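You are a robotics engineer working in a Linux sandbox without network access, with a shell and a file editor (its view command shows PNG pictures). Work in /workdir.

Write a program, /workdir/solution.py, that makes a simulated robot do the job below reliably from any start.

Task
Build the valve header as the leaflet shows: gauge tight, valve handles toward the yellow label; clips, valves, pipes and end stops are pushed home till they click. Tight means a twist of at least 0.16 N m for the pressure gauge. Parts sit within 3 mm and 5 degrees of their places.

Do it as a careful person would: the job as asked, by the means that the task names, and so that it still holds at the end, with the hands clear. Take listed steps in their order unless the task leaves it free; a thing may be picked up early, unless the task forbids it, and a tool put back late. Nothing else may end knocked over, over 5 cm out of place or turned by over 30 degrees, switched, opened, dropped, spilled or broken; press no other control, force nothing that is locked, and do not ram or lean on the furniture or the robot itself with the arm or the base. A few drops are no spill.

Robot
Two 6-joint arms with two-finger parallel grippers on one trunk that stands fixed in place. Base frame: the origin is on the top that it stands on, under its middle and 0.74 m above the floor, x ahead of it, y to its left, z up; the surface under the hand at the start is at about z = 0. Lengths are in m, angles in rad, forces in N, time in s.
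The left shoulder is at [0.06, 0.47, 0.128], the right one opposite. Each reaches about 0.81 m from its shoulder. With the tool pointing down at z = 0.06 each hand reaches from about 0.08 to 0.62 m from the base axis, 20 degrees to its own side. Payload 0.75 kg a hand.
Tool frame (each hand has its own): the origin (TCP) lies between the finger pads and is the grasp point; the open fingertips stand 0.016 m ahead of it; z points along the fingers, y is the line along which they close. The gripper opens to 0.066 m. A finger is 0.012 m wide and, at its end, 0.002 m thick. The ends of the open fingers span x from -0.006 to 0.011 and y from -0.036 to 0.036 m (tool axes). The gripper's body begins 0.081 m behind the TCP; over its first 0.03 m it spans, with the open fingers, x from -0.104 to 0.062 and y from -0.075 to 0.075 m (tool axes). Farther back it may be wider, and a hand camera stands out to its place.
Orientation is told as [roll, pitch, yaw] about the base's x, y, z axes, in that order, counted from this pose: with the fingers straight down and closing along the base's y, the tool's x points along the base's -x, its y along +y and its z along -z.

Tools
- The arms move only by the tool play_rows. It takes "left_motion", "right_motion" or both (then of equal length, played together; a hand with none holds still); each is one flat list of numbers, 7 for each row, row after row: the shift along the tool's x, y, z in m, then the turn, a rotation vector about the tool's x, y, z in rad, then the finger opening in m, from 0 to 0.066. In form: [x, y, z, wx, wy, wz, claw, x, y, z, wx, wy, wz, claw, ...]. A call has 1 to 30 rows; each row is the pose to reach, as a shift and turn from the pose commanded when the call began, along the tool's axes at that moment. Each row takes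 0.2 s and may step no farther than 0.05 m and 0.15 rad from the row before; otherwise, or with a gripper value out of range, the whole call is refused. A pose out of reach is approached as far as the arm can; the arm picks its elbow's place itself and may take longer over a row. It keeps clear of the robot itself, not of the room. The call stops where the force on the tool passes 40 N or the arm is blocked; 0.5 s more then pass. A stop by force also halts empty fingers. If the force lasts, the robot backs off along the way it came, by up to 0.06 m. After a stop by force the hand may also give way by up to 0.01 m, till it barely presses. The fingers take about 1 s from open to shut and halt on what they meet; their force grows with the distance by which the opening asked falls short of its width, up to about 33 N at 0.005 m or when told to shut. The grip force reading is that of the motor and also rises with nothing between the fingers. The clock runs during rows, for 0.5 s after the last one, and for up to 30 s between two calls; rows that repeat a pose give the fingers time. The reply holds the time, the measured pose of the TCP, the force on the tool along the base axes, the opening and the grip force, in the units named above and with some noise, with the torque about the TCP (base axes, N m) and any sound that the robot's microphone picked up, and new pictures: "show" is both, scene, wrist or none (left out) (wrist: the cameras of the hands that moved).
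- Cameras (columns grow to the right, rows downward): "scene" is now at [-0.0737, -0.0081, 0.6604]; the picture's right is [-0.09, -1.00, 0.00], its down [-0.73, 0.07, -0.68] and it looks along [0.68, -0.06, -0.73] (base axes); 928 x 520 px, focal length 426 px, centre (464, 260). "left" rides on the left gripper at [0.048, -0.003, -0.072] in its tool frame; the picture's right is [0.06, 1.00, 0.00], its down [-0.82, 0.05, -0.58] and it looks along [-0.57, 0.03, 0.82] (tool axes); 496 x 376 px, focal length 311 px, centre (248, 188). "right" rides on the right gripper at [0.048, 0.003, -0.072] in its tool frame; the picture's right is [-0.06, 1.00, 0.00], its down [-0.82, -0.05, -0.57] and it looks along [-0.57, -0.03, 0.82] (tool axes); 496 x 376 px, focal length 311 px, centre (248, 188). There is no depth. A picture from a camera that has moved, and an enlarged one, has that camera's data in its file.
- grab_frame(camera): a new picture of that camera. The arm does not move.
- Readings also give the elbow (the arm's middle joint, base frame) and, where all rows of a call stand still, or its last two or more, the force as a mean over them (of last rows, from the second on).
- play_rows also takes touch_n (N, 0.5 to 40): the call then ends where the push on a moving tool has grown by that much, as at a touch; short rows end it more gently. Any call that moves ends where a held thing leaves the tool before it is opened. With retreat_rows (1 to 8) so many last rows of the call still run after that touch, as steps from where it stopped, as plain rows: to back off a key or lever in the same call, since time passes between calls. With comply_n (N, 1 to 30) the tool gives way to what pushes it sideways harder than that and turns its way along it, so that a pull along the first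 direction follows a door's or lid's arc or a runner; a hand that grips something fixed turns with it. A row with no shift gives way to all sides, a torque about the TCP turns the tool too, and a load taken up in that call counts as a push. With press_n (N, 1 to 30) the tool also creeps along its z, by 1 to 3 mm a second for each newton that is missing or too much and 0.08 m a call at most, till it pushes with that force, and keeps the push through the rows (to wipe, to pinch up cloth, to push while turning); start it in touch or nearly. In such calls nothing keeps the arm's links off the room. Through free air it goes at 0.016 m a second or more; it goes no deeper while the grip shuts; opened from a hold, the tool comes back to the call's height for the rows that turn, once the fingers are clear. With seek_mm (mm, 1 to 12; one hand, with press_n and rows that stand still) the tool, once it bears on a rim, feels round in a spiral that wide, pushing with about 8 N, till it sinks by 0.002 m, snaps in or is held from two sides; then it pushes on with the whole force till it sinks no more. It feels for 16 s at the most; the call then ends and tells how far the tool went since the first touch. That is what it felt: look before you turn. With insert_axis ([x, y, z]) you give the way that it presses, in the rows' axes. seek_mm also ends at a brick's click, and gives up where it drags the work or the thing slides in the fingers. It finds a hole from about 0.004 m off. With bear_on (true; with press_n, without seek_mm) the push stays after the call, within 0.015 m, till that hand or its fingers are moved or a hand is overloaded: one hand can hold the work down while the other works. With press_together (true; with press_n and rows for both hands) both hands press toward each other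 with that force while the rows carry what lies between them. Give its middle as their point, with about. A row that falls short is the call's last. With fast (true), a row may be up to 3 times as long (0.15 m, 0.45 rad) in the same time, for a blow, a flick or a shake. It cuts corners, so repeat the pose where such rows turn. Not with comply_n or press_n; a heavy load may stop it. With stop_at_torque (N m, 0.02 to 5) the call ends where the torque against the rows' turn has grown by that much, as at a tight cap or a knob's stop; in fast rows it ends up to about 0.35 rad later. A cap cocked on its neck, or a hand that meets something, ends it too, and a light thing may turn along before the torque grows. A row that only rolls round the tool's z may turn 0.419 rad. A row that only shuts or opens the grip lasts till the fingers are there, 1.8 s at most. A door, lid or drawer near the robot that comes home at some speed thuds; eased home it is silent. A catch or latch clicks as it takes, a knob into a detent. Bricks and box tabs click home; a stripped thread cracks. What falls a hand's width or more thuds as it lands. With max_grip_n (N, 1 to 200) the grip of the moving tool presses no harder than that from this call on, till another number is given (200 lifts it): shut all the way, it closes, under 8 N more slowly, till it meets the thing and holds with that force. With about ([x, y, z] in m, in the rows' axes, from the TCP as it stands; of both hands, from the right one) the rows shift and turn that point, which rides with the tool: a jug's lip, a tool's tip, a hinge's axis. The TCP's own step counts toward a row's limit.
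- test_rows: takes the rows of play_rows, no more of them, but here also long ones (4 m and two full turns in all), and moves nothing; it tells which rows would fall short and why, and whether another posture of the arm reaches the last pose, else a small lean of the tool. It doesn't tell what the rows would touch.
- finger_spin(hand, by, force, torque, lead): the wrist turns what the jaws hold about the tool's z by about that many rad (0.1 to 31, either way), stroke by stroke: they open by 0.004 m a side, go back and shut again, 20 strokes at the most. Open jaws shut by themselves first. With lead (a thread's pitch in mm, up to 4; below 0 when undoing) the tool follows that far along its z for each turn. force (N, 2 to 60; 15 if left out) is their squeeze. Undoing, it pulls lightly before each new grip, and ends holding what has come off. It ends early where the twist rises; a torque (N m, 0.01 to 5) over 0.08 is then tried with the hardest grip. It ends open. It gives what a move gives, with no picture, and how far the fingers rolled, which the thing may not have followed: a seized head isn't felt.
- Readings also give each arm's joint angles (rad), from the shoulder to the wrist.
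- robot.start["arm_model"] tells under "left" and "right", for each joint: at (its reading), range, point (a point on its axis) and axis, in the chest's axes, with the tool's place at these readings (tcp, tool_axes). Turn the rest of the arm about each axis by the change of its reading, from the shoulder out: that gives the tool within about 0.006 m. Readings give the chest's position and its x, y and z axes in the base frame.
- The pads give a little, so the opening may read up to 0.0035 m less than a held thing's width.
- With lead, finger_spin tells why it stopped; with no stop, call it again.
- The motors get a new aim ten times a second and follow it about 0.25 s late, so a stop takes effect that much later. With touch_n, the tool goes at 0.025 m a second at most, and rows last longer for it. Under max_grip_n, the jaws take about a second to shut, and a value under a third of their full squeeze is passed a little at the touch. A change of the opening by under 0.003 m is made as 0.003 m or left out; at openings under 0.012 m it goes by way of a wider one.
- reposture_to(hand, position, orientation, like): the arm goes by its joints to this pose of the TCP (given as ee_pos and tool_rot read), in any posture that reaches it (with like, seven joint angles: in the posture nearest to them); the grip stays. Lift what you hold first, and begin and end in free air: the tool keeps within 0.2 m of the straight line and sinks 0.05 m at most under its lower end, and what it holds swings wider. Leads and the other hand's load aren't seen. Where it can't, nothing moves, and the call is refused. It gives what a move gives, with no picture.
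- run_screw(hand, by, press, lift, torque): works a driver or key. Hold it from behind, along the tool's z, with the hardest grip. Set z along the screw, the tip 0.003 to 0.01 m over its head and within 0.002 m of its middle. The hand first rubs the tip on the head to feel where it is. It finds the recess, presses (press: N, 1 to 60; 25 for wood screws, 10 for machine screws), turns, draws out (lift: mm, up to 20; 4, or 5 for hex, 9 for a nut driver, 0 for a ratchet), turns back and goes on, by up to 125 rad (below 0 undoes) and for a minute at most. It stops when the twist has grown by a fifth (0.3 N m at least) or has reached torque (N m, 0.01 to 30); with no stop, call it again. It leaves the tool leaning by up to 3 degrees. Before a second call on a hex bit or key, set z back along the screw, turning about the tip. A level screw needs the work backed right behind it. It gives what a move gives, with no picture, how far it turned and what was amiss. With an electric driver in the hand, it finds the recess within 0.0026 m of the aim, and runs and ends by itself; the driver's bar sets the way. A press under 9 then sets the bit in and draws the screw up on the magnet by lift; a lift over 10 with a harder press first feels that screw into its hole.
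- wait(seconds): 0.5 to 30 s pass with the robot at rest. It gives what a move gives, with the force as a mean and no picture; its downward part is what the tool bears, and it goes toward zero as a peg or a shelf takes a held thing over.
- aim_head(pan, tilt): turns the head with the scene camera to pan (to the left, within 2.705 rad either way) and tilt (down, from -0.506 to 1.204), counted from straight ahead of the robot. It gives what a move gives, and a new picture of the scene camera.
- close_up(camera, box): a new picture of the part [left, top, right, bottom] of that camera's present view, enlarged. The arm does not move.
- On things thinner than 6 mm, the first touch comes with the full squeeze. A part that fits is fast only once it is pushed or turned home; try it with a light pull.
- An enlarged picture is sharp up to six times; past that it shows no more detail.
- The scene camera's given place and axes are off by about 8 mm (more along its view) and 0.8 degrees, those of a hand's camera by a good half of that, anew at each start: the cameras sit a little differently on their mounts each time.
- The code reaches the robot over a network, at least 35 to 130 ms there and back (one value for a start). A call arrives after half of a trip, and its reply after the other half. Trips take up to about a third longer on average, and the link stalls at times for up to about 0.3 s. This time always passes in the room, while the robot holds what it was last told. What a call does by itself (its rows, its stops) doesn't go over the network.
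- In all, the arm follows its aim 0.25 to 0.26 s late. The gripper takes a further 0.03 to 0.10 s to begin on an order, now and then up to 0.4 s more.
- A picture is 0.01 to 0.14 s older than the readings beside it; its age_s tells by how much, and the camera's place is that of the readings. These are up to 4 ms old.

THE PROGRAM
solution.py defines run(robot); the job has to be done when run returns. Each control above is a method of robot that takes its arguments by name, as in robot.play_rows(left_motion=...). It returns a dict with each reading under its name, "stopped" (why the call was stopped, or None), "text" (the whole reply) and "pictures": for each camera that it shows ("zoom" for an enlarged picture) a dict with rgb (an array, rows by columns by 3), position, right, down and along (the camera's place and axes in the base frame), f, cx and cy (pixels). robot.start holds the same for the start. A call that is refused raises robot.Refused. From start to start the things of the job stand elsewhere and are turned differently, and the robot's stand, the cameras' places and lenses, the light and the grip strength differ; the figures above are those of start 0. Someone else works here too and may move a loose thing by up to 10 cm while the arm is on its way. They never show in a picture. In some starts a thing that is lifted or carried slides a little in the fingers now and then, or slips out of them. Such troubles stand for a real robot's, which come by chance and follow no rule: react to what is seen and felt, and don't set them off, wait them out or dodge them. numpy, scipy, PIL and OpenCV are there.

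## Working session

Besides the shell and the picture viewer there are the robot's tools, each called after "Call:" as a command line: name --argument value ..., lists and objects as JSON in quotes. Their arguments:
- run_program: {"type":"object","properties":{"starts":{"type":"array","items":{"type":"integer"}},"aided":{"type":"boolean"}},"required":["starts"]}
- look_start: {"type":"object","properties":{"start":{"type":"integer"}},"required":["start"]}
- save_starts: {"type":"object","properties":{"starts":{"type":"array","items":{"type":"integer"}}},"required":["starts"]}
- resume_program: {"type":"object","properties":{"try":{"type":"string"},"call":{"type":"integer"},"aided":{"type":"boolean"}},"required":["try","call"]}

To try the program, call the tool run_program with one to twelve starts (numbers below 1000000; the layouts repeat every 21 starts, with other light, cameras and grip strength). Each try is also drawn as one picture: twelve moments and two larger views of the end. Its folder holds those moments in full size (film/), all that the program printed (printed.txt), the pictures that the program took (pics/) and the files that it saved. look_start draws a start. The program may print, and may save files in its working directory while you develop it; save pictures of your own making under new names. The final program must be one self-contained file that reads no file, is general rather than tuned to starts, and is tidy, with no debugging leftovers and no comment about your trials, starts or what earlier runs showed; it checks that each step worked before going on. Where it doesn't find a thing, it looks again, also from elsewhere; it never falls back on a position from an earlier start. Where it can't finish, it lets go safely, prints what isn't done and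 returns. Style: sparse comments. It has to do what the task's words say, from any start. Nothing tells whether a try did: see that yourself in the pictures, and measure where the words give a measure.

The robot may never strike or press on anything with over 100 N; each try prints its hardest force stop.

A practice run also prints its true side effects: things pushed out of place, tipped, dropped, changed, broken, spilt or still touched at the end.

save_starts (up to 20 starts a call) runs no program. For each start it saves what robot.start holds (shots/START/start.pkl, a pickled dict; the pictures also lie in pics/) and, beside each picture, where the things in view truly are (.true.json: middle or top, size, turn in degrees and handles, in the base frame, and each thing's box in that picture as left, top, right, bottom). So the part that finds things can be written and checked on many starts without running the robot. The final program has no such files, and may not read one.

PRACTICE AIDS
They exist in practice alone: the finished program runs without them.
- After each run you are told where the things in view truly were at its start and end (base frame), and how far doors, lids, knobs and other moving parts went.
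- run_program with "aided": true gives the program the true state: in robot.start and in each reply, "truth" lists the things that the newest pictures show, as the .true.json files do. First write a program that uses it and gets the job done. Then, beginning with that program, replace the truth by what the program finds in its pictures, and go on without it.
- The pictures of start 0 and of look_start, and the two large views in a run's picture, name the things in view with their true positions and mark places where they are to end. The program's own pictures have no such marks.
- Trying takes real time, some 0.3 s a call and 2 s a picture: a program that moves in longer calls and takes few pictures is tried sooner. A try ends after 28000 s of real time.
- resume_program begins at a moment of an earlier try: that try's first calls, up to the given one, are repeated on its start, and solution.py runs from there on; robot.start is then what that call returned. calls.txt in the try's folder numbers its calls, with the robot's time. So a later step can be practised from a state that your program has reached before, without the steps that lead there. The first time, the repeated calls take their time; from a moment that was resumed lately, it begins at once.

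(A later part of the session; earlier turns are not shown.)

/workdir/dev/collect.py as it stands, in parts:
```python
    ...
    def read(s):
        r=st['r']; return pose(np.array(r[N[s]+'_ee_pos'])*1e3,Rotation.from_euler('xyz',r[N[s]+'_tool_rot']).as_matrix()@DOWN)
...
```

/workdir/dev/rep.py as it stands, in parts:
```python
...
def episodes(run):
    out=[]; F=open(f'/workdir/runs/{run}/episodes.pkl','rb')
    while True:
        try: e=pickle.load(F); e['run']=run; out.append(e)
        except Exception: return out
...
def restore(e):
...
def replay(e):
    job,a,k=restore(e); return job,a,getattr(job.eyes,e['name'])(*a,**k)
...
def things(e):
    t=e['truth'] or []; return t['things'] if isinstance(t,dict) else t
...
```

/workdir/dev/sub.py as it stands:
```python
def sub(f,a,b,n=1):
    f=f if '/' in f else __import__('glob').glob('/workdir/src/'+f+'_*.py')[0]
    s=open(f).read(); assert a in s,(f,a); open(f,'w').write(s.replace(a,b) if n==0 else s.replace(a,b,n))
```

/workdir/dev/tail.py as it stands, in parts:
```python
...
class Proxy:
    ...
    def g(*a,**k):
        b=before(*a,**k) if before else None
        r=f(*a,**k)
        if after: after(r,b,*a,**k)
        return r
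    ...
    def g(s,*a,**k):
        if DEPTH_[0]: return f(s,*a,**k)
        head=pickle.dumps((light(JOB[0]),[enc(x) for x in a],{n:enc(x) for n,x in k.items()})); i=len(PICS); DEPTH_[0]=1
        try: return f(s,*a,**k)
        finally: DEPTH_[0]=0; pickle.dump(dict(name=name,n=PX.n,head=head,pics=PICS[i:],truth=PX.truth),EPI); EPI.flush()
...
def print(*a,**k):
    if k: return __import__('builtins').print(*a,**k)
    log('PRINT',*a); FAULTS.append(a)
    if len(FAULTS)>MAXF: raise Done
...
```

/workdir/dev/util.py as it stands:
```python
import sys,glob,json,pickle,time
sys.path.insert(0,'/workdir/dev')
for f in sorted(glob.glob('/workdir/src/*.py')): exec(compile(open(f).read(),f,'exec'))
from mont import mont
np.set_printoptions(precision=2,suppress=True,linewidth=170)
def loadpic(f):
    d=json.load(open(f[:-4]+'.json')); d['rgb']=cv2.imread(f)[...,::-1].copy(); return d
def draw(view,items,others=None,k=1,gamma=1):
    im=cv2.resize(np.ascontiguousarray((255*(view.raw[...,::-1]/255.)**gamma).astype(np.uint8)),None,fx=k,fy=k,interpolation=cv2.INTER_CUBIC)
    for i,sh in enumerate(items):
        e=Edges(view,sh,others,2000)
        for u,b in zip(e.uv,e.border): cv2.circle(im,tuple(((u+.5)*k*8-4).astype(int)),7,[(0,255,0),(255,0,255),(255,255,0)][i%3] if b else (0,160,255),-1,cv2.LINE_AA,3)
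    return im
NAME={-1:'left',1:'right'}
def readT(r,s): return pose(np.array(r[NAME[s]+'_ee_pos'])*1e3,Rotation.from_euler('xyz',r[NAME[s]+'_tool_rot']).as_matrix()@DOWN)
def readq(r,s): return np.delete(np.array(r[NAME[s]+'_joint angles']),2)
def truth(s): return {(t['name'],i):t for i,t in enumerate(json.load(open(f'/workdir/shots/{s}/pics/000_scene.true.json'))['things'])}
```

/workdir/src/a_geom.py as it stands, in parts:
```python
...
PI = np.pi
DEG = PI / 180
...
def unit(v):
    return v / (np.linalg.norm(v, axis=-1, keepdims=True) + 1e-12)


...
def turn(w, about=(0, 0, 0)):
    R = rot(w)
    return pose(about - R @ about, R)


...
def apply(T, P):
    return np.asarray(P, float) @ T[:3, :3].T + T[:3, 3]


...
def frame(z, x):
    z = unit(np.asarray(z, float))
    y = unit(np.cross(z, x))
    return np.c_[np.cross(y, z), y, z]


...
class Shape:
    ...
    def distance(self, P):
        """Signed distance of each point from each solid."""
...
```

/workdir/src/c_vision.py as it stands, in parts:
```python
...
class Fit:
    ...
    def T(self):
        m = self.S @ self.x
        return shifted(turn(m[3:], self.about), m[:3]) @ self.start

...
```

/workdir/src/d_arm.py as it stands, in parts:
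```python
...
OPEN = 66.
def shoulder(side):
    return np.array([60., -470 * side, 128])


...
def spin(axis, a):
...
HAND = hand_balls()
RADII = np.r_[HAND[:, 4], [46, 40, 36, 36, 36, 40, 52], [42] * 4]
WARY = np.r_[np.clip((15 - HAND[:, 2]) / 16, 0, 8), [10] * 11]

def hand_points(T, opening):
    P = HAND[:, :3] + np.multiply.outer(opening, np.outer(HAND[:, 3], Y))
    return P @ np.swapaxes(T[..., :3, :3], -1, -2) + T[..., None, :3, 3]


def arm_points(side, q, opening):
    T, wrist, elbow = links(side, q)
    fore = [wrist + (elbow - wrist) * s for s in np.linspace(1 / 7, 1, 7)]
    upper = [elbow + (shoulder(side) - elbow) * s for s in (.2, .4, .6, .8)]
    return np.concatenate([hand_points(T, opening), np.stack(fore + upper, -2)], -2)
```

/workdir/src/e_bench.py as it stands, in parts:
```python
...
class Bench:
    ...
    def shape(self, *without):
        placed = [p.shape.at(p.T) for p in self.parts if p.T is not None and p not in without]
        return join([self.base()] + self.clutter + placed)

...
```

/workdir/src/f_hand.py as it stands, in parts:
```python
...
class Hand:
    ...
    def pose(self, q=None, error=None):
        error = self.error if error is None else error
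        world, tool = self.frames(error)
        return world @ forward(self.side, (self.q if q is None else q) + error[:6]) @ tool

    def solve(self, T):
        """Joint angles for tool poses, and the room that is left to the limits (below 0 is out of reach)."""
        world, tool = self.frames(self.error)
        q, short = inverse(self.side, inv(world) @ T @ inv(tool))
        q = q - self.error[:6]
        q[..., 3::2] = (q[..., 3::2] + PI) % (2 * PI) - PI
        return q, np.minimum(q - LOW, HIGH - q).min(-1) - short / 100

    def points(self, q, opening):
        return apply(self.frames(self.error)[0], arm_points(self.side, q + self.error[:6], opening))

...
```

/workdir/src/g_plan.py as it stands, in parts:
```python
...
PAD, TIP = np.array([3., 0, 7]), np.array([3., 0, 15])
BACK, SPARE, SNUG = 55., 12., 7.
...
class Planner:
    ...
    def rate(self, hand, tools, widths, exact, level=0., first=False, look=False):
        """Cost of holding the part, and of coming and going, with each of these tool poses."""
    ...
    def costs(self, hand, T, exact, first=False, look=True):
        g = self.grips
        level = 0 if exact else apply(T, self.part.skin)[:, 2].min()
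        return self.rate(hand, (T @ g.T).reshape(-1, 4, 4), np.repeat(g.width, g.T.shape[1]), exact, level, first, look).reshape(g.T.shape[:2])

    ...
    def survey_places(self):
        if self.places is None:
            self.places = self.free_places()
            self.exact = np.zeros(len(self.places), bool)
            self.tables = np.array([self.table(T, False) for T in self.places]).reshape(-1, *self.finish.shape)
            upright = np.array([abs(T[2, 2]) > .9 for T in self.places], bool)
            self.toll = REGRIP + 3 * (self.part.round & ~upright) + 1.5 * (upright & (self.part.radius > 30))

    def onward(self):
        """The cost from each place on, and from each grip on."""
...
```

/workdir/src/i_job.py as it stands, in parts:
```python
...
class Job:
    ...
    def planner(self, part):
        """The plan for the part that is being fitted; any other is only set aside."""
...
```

```bash
cd /workdir && cat > /tmp/a.py <<'E'
exec(open('/workdir/dev/rep.py').read())
E=episodes('039_start44'); e=[e for e in E if e['n']==205][0]; job,a,k=restore(e); part=job.current=job.bench['gauge']; self=job
print(part.T[:3])
pinch=apply(part.T,[.8,0,42])
for hand, lean, face in itertools.product(self.hands, (0, 3, 6, 9), (-1, 1)):
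    outward = unit((pinch - shoulder(hand.side)) * [1, 1, 0])
    R = frame(np.tan(lean * DEG) * outward - Z, face * part.T[:3, 1])
    tool = pose(pinch - R[:, 2] * PAD[2], R)
    q, room = hand.solve(np.array([tool @ turn(a * Z) for a in np.linspace(0, PI, 9)]))
    P=hand.points(q[:1],OPEN)[0]; d=job.bench.shape(part).distance(P)-(RADII+WARY)
    print(hand.name,lean,face,room.min().round(2),q[0],q[-1,5].round(2),self.planner(part).rate(hand, tool[None], np.array([OPEN]), True, look=True),d.min().round(1),np.unravel_index(d.argmin(),d.shape),len(HAND))
E
python3 /tmp/a.py | head -14; sed -n '/^\[83\] plan/,/^\[111\] PRINT/p' runs/039_start51/log.txt | cut -c1-170
```

```text
[[  1.    -0.01   0.   434.2 ]
 [  0.01   1.     0.   149.72]
 [  0.     0.     1.    76.  ]]
left 0 -1 0.62 [0.72 0.51 1.17 0.04 1.48 2.34] -0.8 [inf] -21.1 (np.int64(32), np.int64(91)) 83
left 0 1 -0.12 [ 0.72  0.51  1.17  0.04  1.48 -0.8 ] 2.34 [inf] -21.2 (np.int64(32), np.int64(91)) 83
left 3 -1 0.66 [0.72 0.47 1.24 0.04 1.4  2.34] -0.8 [inf] -17.1 (np.int64(32), np.int64(91)) 83
left 3 1 -0.12 [ 0.72  0.47  1.24  0.04  1.4  -0.8 ] 2.34 [inf] -17.3 (np.int64(32), np.int64(91)) 83
left 6 -1 0.66 [0.72 0.43 1.31 0.03 1.32 2.34] -0.81 [inf] -12.3 (np.int64(32), np.int64(91)) 83
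left 6 1 -0.12 [ 0.72  0.43  1.31  0.04  1.32 -0.81] 2.34 [inf] -12.5 (np.int64(32), np.int64(91)) 83
left 9 -1 0.67 [0.72 0.39 1.37 0.03 1.24 2.33] -0.81 [inf] -7.2 (np.int64(32), np.int64(91)) 83
left 9 1 -0.12 [ 0.72  0.39  1.37  0.03  1.24 -0.81] 2.33 [inf] -7.4 (np.int64(32), np.int64(91)) 83
right 0 -1 -1.35 [ 1.02  1.09  0.21  0.02  1.84 -0.58] 2.56 [inf] 12.0 (np.int64(52), np.int64(13)) 83
right 0 1 -1.35 [1.01 1.09 0.21 0.03 1.85 2.56] -0.58 [inf] 11.7 (np.int64(52), np.int64(42)) 83
right 3 -1 -1.25 [ 1.02  1.09  0.21  0.02  1.8  -0.58] 2.56 [inf] 9.3 (np.int64(52), np.int64(11)) 83
[83] plan first clip right w 40.8 firm False cost 18.5 z [ 7.1  2.7 -6.5] at [638.4 -26.1  23.3] 1s
[85]   locate right 0.51 n121 [ 0.3  0.5 -0.4][0.  0.1 0.1]
[86]   spot first clip 0.65 [-5.3  0.3  2.4][-1.3 -7.3 -1.9]
[87]     slide [-0.3 -1.   0.5][-0.1  0.1  0. ] F [-5.9 -7.3 -0.4] load 0.0
[88]   locate right 0.45 n71 [1.2 0.5 0.4][-0.1  0.1 -0. ]
[89]   spot first clip 0.63 [ 0.6  0.4 -0.2][ 1.2 -0.7 -0.1]
[90]     slide [ 0.3 -0.5  0.4][-0.2  0.   0.2] F [-1.2 -1.4  0.7] load 0.0
[91]     jaws 0 -> 19.0 32.0
[92]     slide [-0.1 -0.9 -3.1][-0.2  0.2 -0.3] F [-2.8 -3.  -2.1] load 0.1
[93]   grip 0.43 w19.0 [-1.7  0.2  4.7][0.8 4.2 0.7] true[638. -24.  36.] 107.0 18
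[93]  put False [ 540.  -228.    36.5] z [ 0.1  4.9 -8.7] 3s
[96]   grip 0.40 w19.0 [-0.   0.1  0.5][ 0.2  0.5 -0.5] true[ 538. -230.   55.] 1.0 105
[97]   locate right 0.30 n345 [-1.9  1.5  1. ][0.  0.2 0. ]
[98]     slide [-0.7  0.3  0.1][-0.1  0.1  0. ] F [-0.3  0.5 -2. ] load 0.1
[99]     slide [0.5 0.3 8.2][ 0.5 -0.2 -0.2] F [ 0.4 -1.3  5.4] load 0.1
[100]     bear 0 [-0.   0.   0.1][-0.1 -0.   0.1] F [ 0.4  0.5 -1.6] 
[101]     jaws 32.2 -> 32.0 0.0
[102]     slide [-1.4 -0.6 -0.6][-0.2  0.3 -0.1] F [-5.  -1.6 -2.1] load 0.0
[102] plan first clip right w 20.0 firm False cost 8.7 z [ 0.   7.1 -7. ] at [ 540.5 -239.7   41.9] 2s
[104]   locate right 0.41 n425 [ 0.8  0.4 -0.6][-0.   0.   0.1]
[105]   spot first clip 0.96 [  0.9 -32.1  -9.1][  1.9 126.3 127.3]
[105] PRINT first clip: the first clip does not lie as thought
[109]   inspect red pipe 1 None False
[111]   inspect red pipe 0 None False
[111] PRINT first clip: the first clip cannot be taken as it lies
```

```bash
cd /workdir && ls runs/039_start44/film | head -20; python3 -c "
import cv2
im=cv2.imread('runs/039_start44/film.png'); print(im.shape)"
```

```text
00_0s.png
01_17s.png
02_42s.png
03_69s.png
04_95s.png
05_118s.png
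06_147s.png
07_187s.png
08_238s.png
09_286s.png
10_357s.png
11_400s.png
(1000, 1280, 3)
```

View /workdir/runs/039_start44/film.png

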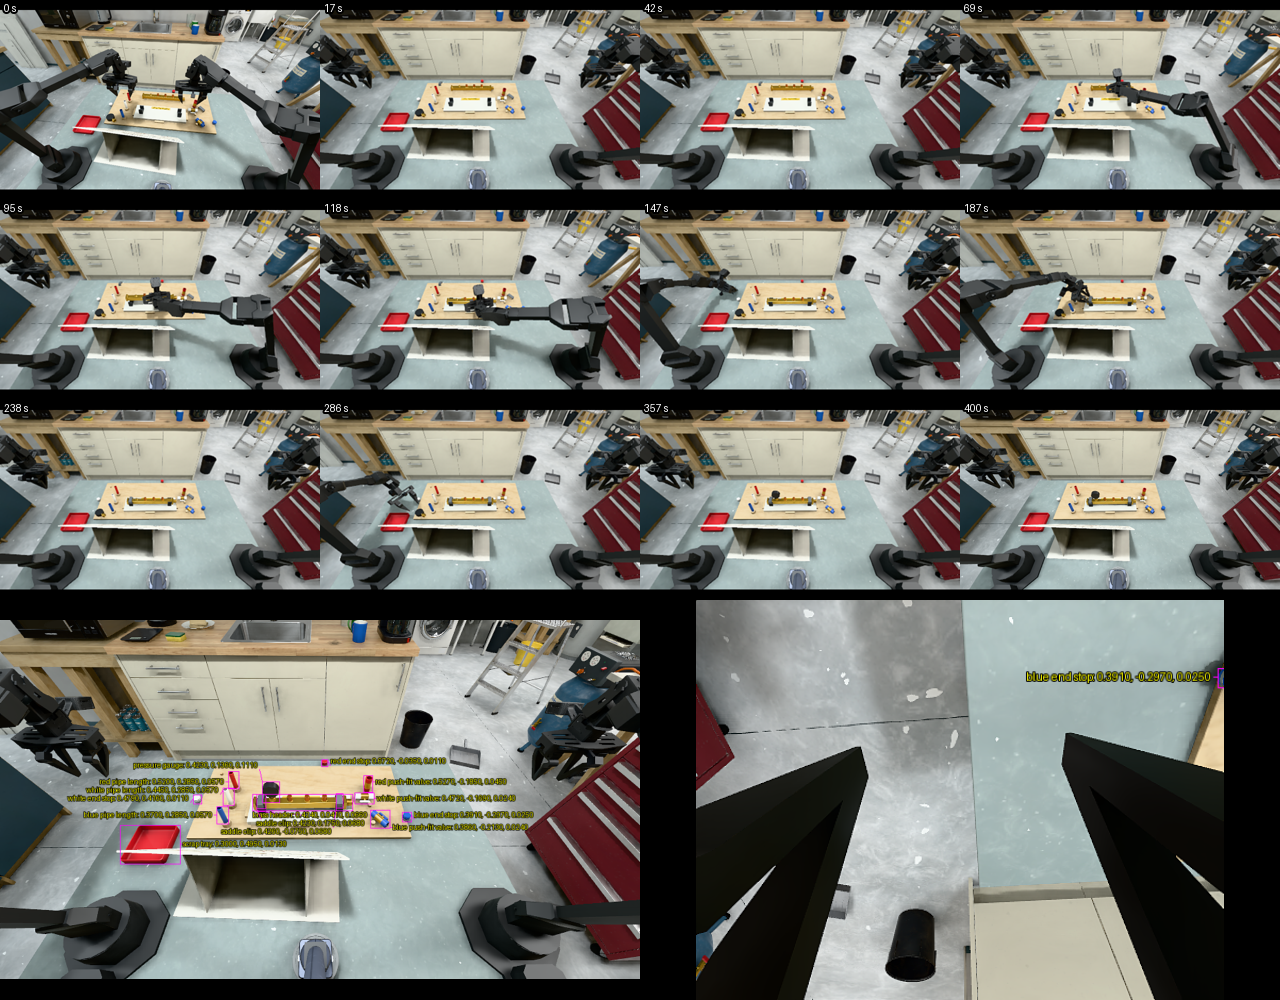

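```bash
cd /workdir && cat > /tmp/e.py <<'E'
exec(open('dev/sub.py').read())
f='src/d_arm.py'
sub(f,"[46, 40, 36, 36, 36, 40, 52], [42] * 4]","[46, 40, 36, 36, 36, 40, 52], [34, 25, 25, 25, 40]]")
sub(f,"[10] * 11]","[10] * 12]")
sub(f,"""    upper = [elbow + (shoulder(side) - elbow) * s for s in (.2, .4, .6, .8)]
""","""    along = (spin(2, side * q[..., 0]) @ spin(1, q[..., 1]))[..., 2]
    upper = [shoulder(side) + along * s for s in (90, 135, 180, 225, 280)]
""")
E
python3 /tmp/e.py; python3 /tmp/a.py | head -7 | tail -4; cat > /tmp/b.py <<'E'
exec(open('/workdir/dev/rep.py').read())
E=episodes('039_start51'); e=[e for e in E if e['n']==111][0]; job,a,k=restore(e); part=job.current=job.bench['first clip']
print(part.T[:3],[t for t in things([e for e in E if e['n']==105][0]) if 'clip' in t['name']][0]['tilt'])
pl=job.planner(part); g=pl.grips
first=np.array([pl.costs(h,part.T,True,True) for h in job.hands]).min(2); print('first',np.isfinite(first).sum(1),first.min(1),'finish',np.isfinite(pl.finish).sum(1))
pl.survey_places(); ly,held=pl.onward()
for up in ((0,0,1),(0,0,-1),(0,1,0),(1,0,0)):
    i=[n for n,T in enumerate(pl.places) if T[2,:3]@up>.9]; print(up,len(i),np.sort(ly[i])[:3], np.isfinite(pl.tables[i]).any((0,1)).sum())
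for c in np.flatnonzero(np.isfinite(first[1]))[::3]: print(g.width[c],g.T[c,0][:3,2],g.T[c,0][:3,1],first[1,c].round(1),held[1,c].round(1))
e=[e for e in E if e['n']==93][0]; job,a,r=replay(e); part=job.current=job.bench['first clip']; h=job.hands[1]; print(h.grip[:3]); pl=job.planner(part)
T=part.rests[0]; P=hand_points(T@h.grip,h.width+SNUG); print((P[:,2]-(RADII+WARY)[:len(HAND)]).min())
E
python3 /tmp/b.py
```

```text
left 0 -1 0.62 [0.72 0.51 1.17 0.04 1.48 2.34] -0.8 [0.] 22.3 (np.int64(32), np.int64(92)) 83
left 0 1 -0.12 [ 0.72  0.51  1.17  0.04  1.48 -0.8 ] 2.34 [0.] 22.0 (np.int64(32), np.int64(92)) 83
left 3 -1 0.66 [0.72 0.47 1.24 0.04 1.4  2.34] -0.8 [0.] 28.9 (np.int64(32), np.int64(92)) 83
left 3 1 -0.12 [ 0.72  0.47  1.24  0.04  1.4  -0.8 ] 2.34 [0.] 28.7 (np.int64(32), np.int64(92)) 83
[[  -0.03   -1.     -0.    541.42]
 [  -1.      0.03   -0.   -259.73]
 [   0.      0.     -1.     32.86]] 180
first [0 2] [ inf 7.25] finish [12 24]
(0, 0, 1) 42 [6. 6. 6.] 108
(0, 0, -1) 42 [inf inf inf] 0
(0, 1, 0) 84 [8.65 8.65 8.65] 32
(1, 0, 0) 84 [14.42 14.42 14.42] 180
45.0 [ 0. -0.  1.] [1. 0. 0.] 7.3 inf
[[ 0.49  0.02 -0.87  9.77]
 [ 0.01 -1.   -0.01 -0.27]
 [-0.87 -0.   -0.49 23.92]]
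-1.8164719422643856
```

```bash
cd /workdir; ls; wc -l src/*.py; ls runs | tail -20
```

```text
__pycache__
dev
mk.sh
pics
runs
shots
solution.py
src
start0
view
   230 src/a_geom.py
   135 src/b_parts.py
   264 src/c_vision.py
   121 src/d_arm.py
   197 src/e_bench.py
   263 src/f_hand.py
   332 src/g_plan.py
   217 src/h_eyes.py
   398 src/i_job.py
  2157 total
037_start49
037_start51
037_start52
037_start60
038_start44
038_start45
038_start46
038_start47
038_start48
038_start50
038_start51
038_start52
039_start44
039_start45
039_start46
039_start47
039_start48
039_start50
039_start51
039_start52
```

```bash
cd /workdir; cat src/i_job.py
```

```text
# ---------------------------------------------------------------- the job

ORDER = ['header', 'first clip', 'second clip', 'gauge', 'blue valve', 'white valve', 'red valve',
         'red pipe', 'white pipe', 'blue pipe', 'red stop', 'white stop', 'blue stop']
SEAT = {'header': 43.5, 'clip': 44.5, 'gauge': 18.5, 'valve': 16.5, 'pipe': 43.5, 'stop': 69.5}
DEPTH = {'header': 26., 'clip': 7.5, 'gauge': 6., 'valve': 16.5, 'pipe': 18.5, 'stop': 15.5}
SUNK = {'header': 4.5, 'clip': 4.8, 'gauge': 3.3, 'valve': 11., 'pipe': 11., 'stop': 11.}
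HOVER = 6.


class Job:
    def __init__(self, robot):
        self.robot, self.bench = robot, Bench()
        self.hands = [Hand(robot, side) for side in (LEFT, RIGHT)]
        self.hands[0].other, self.hands[1].other = self.hands[::-1]
        self.eyes = Eyes(robot, self.bench, self.hands)
        self.current, self.failed = None, []

    def travel(self, hand, T, opening=None):
        q, room = hand.solve(T)
        if room < -.05:
            raise Trouble('out of reach')
        obstacles = self.bench.shape(hand.held) + hand.other.shape()
        hand.follow(route(hand, q, obstacles, hand.width if opening is None else opening), opening)

    def park(self, hand):
        if not hand.parked():
            self.travel(hand, park_pose(hand.side))

    def prepare(self):
        for hand in self.hands:
            hand.rest_at(inverse(hand.side, park_pose(hand.side))[0])
        self.eyes.find_bench()
        middle = self.bench.mount[:3, 3]
        for hand in self.hands:
            shots, s = [], hand.side
            for at, lean, yaw, opening in (((-60, -120, 200), (0, 0), 0, OPEN), ((-10, -40, 170), (.1, .5), .9, 44),
                                           ((0, -130, 150), (.4, .4), -.3, 28)):
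                R = frame([lean[0], lean[1] * s, -1], -heading(yaw * s))
                self.travel(hand, pose(middle + np.array(at) * [1, s, 1], R), opening)
                shots.append((self.robot.grab_frame(camera=hand.name)['pictures'][hand.name], hand.q, hand.width))
            self.eyes.calibrate(hand, shots)
            self.park(hand)

    def goals(self, part):
        bench = self.bench
        if part.kind == 'header':
            return [bench.mount @ pose(SEAT['header'] * Z)]
        if part.kind == 'clip':
            places = [bench.mount @ pose([0, y, SEAT['clip']]) for y in (-SADDLE_Y, SADDLE_Y)]
            return [T for T in places if not any(p.kind == 'clip' and p.home and norm((p.T - T)[:3, 3]) < 20 for p in bench.parts)]
        header = bench['header'].T
        if part.kind == 'gauge':
            return [header @ pose([0, STUD_Y, SEAT['gauge']])]
        kinds = ['valve', 'pipe', 'stop']
        return [header @ pose([0, SPIGOT_Y[part.colour], sum(SEAT[k] for k in kinds[:kinds.index(part.kind) + 1])])]

    def planner(self, part):
        """The plan for the part that is being fitted; any other is only set aside."""
        if part is self.current:
            goals = self.goals(part)
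        else:
            foot = np.r_[part.centre()[:2], apply(part.T, part.skin)[:, 2].min()]
            goals = [shifted(part.T, spot - foot) for spot in free_spots(self.bench, part) if norm(spot - foot) > 70]
        return Planner(self.bench, self.hands, part, goals, [goals[0] @ FLIP] * (part.kind == 'header'), self.failed)

    def in_the_way(self, part):
        """The loose neighbour without which the part could be taken."""
        loose = [p for p in self.bench.parts if p is not part and not p.home and p.T is not None]
        for other in sorted(loose, key=lambda p: norm(p.centre() - part.centre()) - p.radius)[:3]:
            T, other.T = other.T, None
            try:
                self.planner(part).pick()
                return other
            except Blocked:
                pass
            finally:
                other.T = T
        raise Trouble(f'the {part.name} cannot be taken as it lies')

    def opening(self, hand, tool, width, part):
        """How wide the fingers can open round a part without touching its neighbours."""
        q = hand.solve(np.array([tool @ pose(-back * Z) for back in (0, 10, 25)]))[0]
        others = self.bench.shape(part)
        choices = np.minimum(width + np.linspace(SPARE, SNUG, 3), OPEN)
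        return max(choices, key=lambda w: clearance(others, hand.points(q, w), RADII + WARY, 1).min() + w / 6)

    def pick(self, part):
        """Takes the part with the grip that the plan for it begins with."""
        planner = self.planner(part)
        hand, G, width, hand.firm = planner.pick()
        self.park(hand.other)
        self.failed.append((hand.side, part.T @ G))
        self.grasp(hand, part, G, width)
        if part.weight > HEAVY:
            hand.slide(shifted(hand.pose(), planner.drag(hand, hand.pose(), hand.width)), 6)
            part.T = hand.pose() @ inv(hand.grip)
        self.raise_part(hand)
        self.check_hold(hand)
        self.failed.pop()
        return hand

    def grasp(self, hand, part, G, width):
        eyes = self.eyes
        self.travel(hand, part.T @ G @ pose(-BACK * Z), self.opening(hand, part.T @ G, width, part))
        for back in (BACK, 22):
            if back < BACK:
                hand.slide(part.T @ G @ pose(-back * Z), 15)
            eyes.locate(hand, without=part)
            view = hand.view(part.centre(), part.radius + 12)
            score, T = eyes.spot(view, part, eyes.carried(hand), part.T, .75 if back == BACK else .35)
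            if score < .25:
                part.missed.append(part.centre())
                part.forget()
                raise Trouble(f'the {part.name} is not to be seen')
            before, part.T = part.T, eyes.ends(view, part, T, eyes.carried(hand))
            if unlike(part, before, part.T) > 1:
                raise Trouble(f'the {part.name} does not lie as thought')
        hand.reach(part.T @ G, 8, 2)
        hand.jaws(0)
        skew = part.kind == 'clip' and abs(G[1, 1]) > .7
        if not (20 if skew else width) - 3.5 < hand.width + 1.2 < width + 3.5:
            raise Trouble(f'the grip on the {part.name} missed')
        hand.held, hand.grip, hand.span = part, inv(part.T) @ hand.pose(), hand.width
        hand.grip = hand.grip @ pose((inv(hand.grip) @ G)[1, 3] * Y)
        if skew and hand.width < 23:
            hand.grip = turn(swing(hand.grip[:3, 1], G[1, 1] * Y), apply(hand.grip, PAD)) @ hand.grip

    def check_hold(self, hand):
        if hand.width < hand.span - 8:
            hand.lose()
        if hand.held is None:
            raise Trouble('it slipped out of the fingers')
        self.eyes.check_grip(hand)

    def raise_part(self, hand):
        """Lifts the gripped part; if it stays down, lets go of it and trusts the arm with less."""
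        part, T = hand.held, hand.pose()
        hand.load = part.weight
        if not hand.lift(lift_of(part)):
            if part.weight > HEAVY:
                hand.loaded_reach = max(600., min(hand.loaded_reach, stretch(hand.side, T[:3, 3])) - 20)
            hand.trim[:] = 0
            hand.slide(T, 4)
            self.release(hand)
            raise Trouble('it does not come up')

    def release(self, hand, T=None):
        part = hand.held
        part.T = hand.pose() @ inv(hand.grip) if T is None else T
        hand.held, hand.load = None, 0.
        hand.jaws(self.opening(hand, hand.pose(), hand.width + 1.5, part))
        self.withdraw(hand)

    def withdraw(self, hand):
        """Draws the open fingers back from what lies between them."""
        T = hand.pose()
        back, inward = -T[:3, 2], unit((shoulder(hand.side) - T[:3, 3]) * [1, 1, 0])
        for v in (BACK * back, 35 * back, 30 * back + 15 * inward, 30 * Z, 20 * back):
            if hand.can_slide(shifted(T, v)):
                hand.slide(shifted(T, v), 10)
                break
        if hand.astray:
            hand.rest_at(hand.q)

    def bring_over(self, hand, T):
        self.travel(hand, T @ hand.grip)
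        self.check_hold(hand)
        self.eyes.locate(hand)

    def put_down(self, hand, T):
        self.bring_over(hand, shifted(T, lift_of(hand.held) * Z))
        hand.slide(shifted(T, 6 * Z) @ hand.grip, 10)
        hand.slide(shifted(T, -3 * Z) @ hand.grip, 1.5, learn=False)
        hand.bear(0)
        self.release(hand)

    def align(self, hand, goal, height):
        """Brings the held part to a height over its goal; returns the tool's pose for the goal."""
        part = hand.held
        want = shifted(goal, height * Z)
        tool = want @ hand.grip
        for _ in range(3):
            hand.slide(tool, 6)
            T, _ = self.eyes.held_pose(hand, want[:3, 3], 150 if part.kind == 'header' else 35)
            if part.round:
                want = pose(want[:3, 3], frame(want[:3, 2], T[:3, 0]))
            v, w = gap(T, want)
            tool = want @ inv(T) @ hand.pose()
            if norm(v[:2]) < 1.3 and abs(v[2]) < 3 and norm(w) < 1.5 * DEG:
                break
        return shifted(tool, -height * Z)

    def enter(self, hand, goal):
        """Lowers the held part into its seat, feeling for it if it lands on the rim; returns the tool's pose there."""
        depth = DEPTH[hand.held.kind]
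        self.bring_over(hand, shifted(goal, (depth + HOVER + 10) * Z))
        for _ in range(3):
            tool = self.align(hand, goal, depth + HOVER)
            height = lambda: (hand.pose() - tool)[2, 3]
            hand.slide(shifted(tool, (depth + 3) * Z), 1.5)
            hand.slide(shifted(tool, (depth - 9) * Z), 1.5, learn=False)
            for radius in (1.3, 2.4, 3.5):
                if height() > depth - 2.7:
                    hand.stir(shifted(tool, (depth - 8) * Z), radius)
            if height() < depth - 2.7:
                hand.slide(shifted(hand.pose(), -(height() + 1) * Z), 2.5, learn=False)
                if height() < SUNK[hand.held.kind]:
                    return tool
            hand.slide(shifted(hand.pose(), (depth + HOVER + 4 - height()) * Z), 4)
            self.check_hold(hand)
        raise Trouble('it does not go in')

    def push(self, hand, lowest):
        """Pushes down ever harder till something snaps, or till the tool has sunk too far."""
        force = 7.
        for reading in (23, 30, 34, 37, 42, None):
            if 'snap' in hand.heard or hand.pose()[2, 3] < lowest or hand.bear(force) or reading is None:
                break
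            force += np.clip((reading - hand.force[2]) / 1.45, 1.5, 10)
        hand.bear(0)
        return 'snap' in hand.heard

    def press(self, part):
        """Presses a part home with the tips of the shut fingers."""
        top = apply(part.T, part.skin)[:, 2].max()
        tip = np.r_[part.T[:2, 3], top]
        turns = [rot(lean * DEG * heading(a)) @ rot(yaw * Z) @ DOWN for lean in (0, 10, 20)
                 for a in np.arange(0, 2 * PI, PI / 4 if lean else 7) for yaw in np.arange(0, 2 * PI, PI / 6)]
        tools = np.array([pose(tip - R @ TIP, R) for R in turns])
        planner = self.planner(part)
        cost = np.array([planner.rate(h, tools, np.full(len(tools), -SNUG), True, look=True) for h in self.hands]) + 8 * (1 + tools[:, 2, 2])
        if not np.isfinite(cost.min()):
            return False
        h, i = np.unravel_index(cost.argmin(), cost.shape)
        hand, tool = self.hands[h], tools[i]
        hand.heard = ''
        self.park(hand.other)
        self.travel(hand, shifted(tool, 22 * Z), 0)
        self.eyes.locate(hand)
        hand.reach(shifted(tool, 5 * Z), 5)
        hand.slide(shifted(tool, -5 * Z), 1.5, learn=False)
        part.home = self.push(hand, tool[2, 3] - 16)
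        self.withdraw(hand)
        return part.home

    def screw(self, part):
        """Turns the gauge tight in half turns, holding it from above by its faces."""
        pinch, options = apply(part.T, [.8, 0, 42]), []
        for hand, lean, face in itertools.product(self.hands, (0, 3, 6, 9), (-1, 1)):
            outward = unit((pinch - shoulder(hand.side)) * [1, 1, 0])
            R = frame(np.tan(lean * DEG) * outward - Z, face * part.T[:3, 1])
            tool = pose(pinch - R[:, 2] * PAD[2], R)
            q, room = hand.solve(np.array([tool @ turn(a * Z) for a in np.linspace(0, PI, 9)]))
            if room.min() > .1 and np.abs(np.diff(q, axis=0)).max() < 1:
                options.append((self.planner(part).rate(hand, tool[None], np.array([OPEN]), True, look=True)[0] + lean / 2, hand, tool))
        cost, hand, tool = min(options, key=lambda o: o[0], default=(np.inf, None, None))
        if not np.isfinite(cost):
            raise Trouble('no grip to turn it with')
        self.park(hand.other)
        self.grasp(hand, part, inv(part.T) @ tool, 22.5)
        hand.held = None
        for stroke in range(10):
            hand.bear(2)
            start = hand.q[5]
            twist = hand.twist(PI)
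            part.T = part.T @ turn(-abs(hand.q[5] - start) * Z) @ pose(-.75 * Z)
            hand.bear(0)
            hand.jaws(OPEN)
            if twist > TIGHT:
                break
            hand.send([hand.aim @ turn(-PI * Z)])
            hand.jaws(0)
        part.home = twist > TIGHT
        self.withdraw(hand)
        return part.home

    def fit_part(self, hand, goal):
        part = hand.held
        hand.heard, hand.firm = '', False
        tool = self.enter(hand, goal)
        part.home = part.kind == 'header' or part.kind != 'gauge' and self.push(hand, tool[2, 3] - 4)
        part.set_in = 0 if part.home else 4 if part.kind == 'gauge' else 2
        self.release(hand, goal)

    def fasten(self, part):
        """Works on a part that sits in its place but is not fast yet; in the end it is taken out again."""
        part.set_in -= 1
        part.home = self.screw(part) if part.kind == 'gauge' else self.press(part)
        if not part.home:
            if not part.set_in and part.kind == 'valve':
                part.T, part.lead = part.T @ UPEND['valve'], 0.
            raise Trouble('it is not fast')

    def advance(self, part):
        """Takes the part one step on: to its place, or to where it can be taken anew."""
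        hand = next((h for h in self.hands if h.held is not None), None)
        if hand is None:
            if part.T is None:
                self.search(part)
            if part.set_in and part.foot(part.T) > 40:
                return self.fasten(part)
            part.set_in = 0
            try:
                hand = self.pick(part)
            except Blocked:
                hand = self.pick(self.in_the_way(part))
        T, twin, final = self.planner(hand.held).put(hand, hand.firm)
        hand.grip = twin @ hand.grip
        (self.fit_part if final and hand.held is part else self.put_down)(hand, T)

    def overlook(self, p):
        """Brings a hand camera as straight over a point as it will go."""
        hand = self.hands[int(p[1] < 0)]
        self.park(hand.other)
        aside = np.c_[RNG.normal(size=(600, 2)) * 110, RNG.uniform(240, 330, 600)]
        tools = np.array([pose(p + v, frame(-v, RNG.normal(size=3))) for v in aside]) @ inv(hand.lens)
        q, room = hand.solve(tools)
        free = (room > .2) & (clearance(self.bench.shape(), hand.points(q, OPEN), RADII + WARY) > 20)
        cost = np.linalg.norm(aside[:, :2], axis=1) + 30 * np.abs(q - hand.q).max(1)
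        self.travel(hand, tools[np.where(free, cost, np.inf).argmin()], OPEN)
        return hand

    def search(self, part):
        """Looks for a part that the head does not see with the hand cameras."""
        places = [np.array([x, side * y, 20.]) for side in (1, -1) for y in (130, 390) for x in (580, 380)]
        for p in [part.centre(T) for T in part.hints] + places:
            hand = self.overlook(p)
            self.eyes.inspect(part, self.eyes.scan([self.eyes.locate(hand)], part, self.eyes.carried(hand)), hand)
            if part.T is not None:
                return
        part.missed = []
        raise Trouble(f'the {part.name} is not to be found')

    def clear(self):
        """Takes the empty hands out of the way and looks at the bench."""
        for hand in self.hands:
            if hand.held is None:
                self.park(hand)
        self.eyes.survey()

    def recover(self):
        for hand in self.hands:
            if hand.width < hand.span - 8:
                hand.lose()
            if hand.held is not None and not hand.load:
                self.release(hand)
            if hand.held is not None:
                return hand.rise(25)
            if hand.astray or clearance(self.bench.shape(), hand.points(hand.q[None], hand.width), RADII)[0] < 12:
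                hand.jaws(hand.width + SPARE)
                self.withdraw(hand)
        self.clear()

    def install(self, part):
        self.current, self.failed, faults = part, [], 0
        for _ in range(20):
            try:
                if faults:
                    faults = 0
                    self.recover()
                if not part.home:
                    self.advance(part)
                if part.home:
                    self.clear()
                    return self.eyes.seated(part)
            except (Trouble, self.robot.Refused, np.linalg.LinAlgError) as why:
                print(f'{part.name}: {why}')
                faults += 1
        raise Trouble(f'the {part.name} could not be fitted')

    def give_up(self):
        """Sets down whatever is held and takes the hands away."""
        self.current = None
        for hand in self.hands:
            try:
                if hand.held is not None:
                    T, twin, _ = self.planner(hand.held).put(hand, True)
                    hand.grip = twin @ hand.grip
                    self.put_down(hand, T)
                self.park(hand)
            except (Trouble, self.robot.Refused) as why:
                print(f'{hand.name} hand: {why}')


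def run(robot):
    job = Job(robot)
    try:
        job.prepare()
        for name in ORDER:
            job.install(job.bench[name])
    except (Trouble, robot.Refused) as why:
        print(why)
        job.give_up()
    missing = [name for name in ORDER if not job.bench[name].home]
    print('Not done: ' + ', '.join(missing) if missing else 'The valve header is built.')
```

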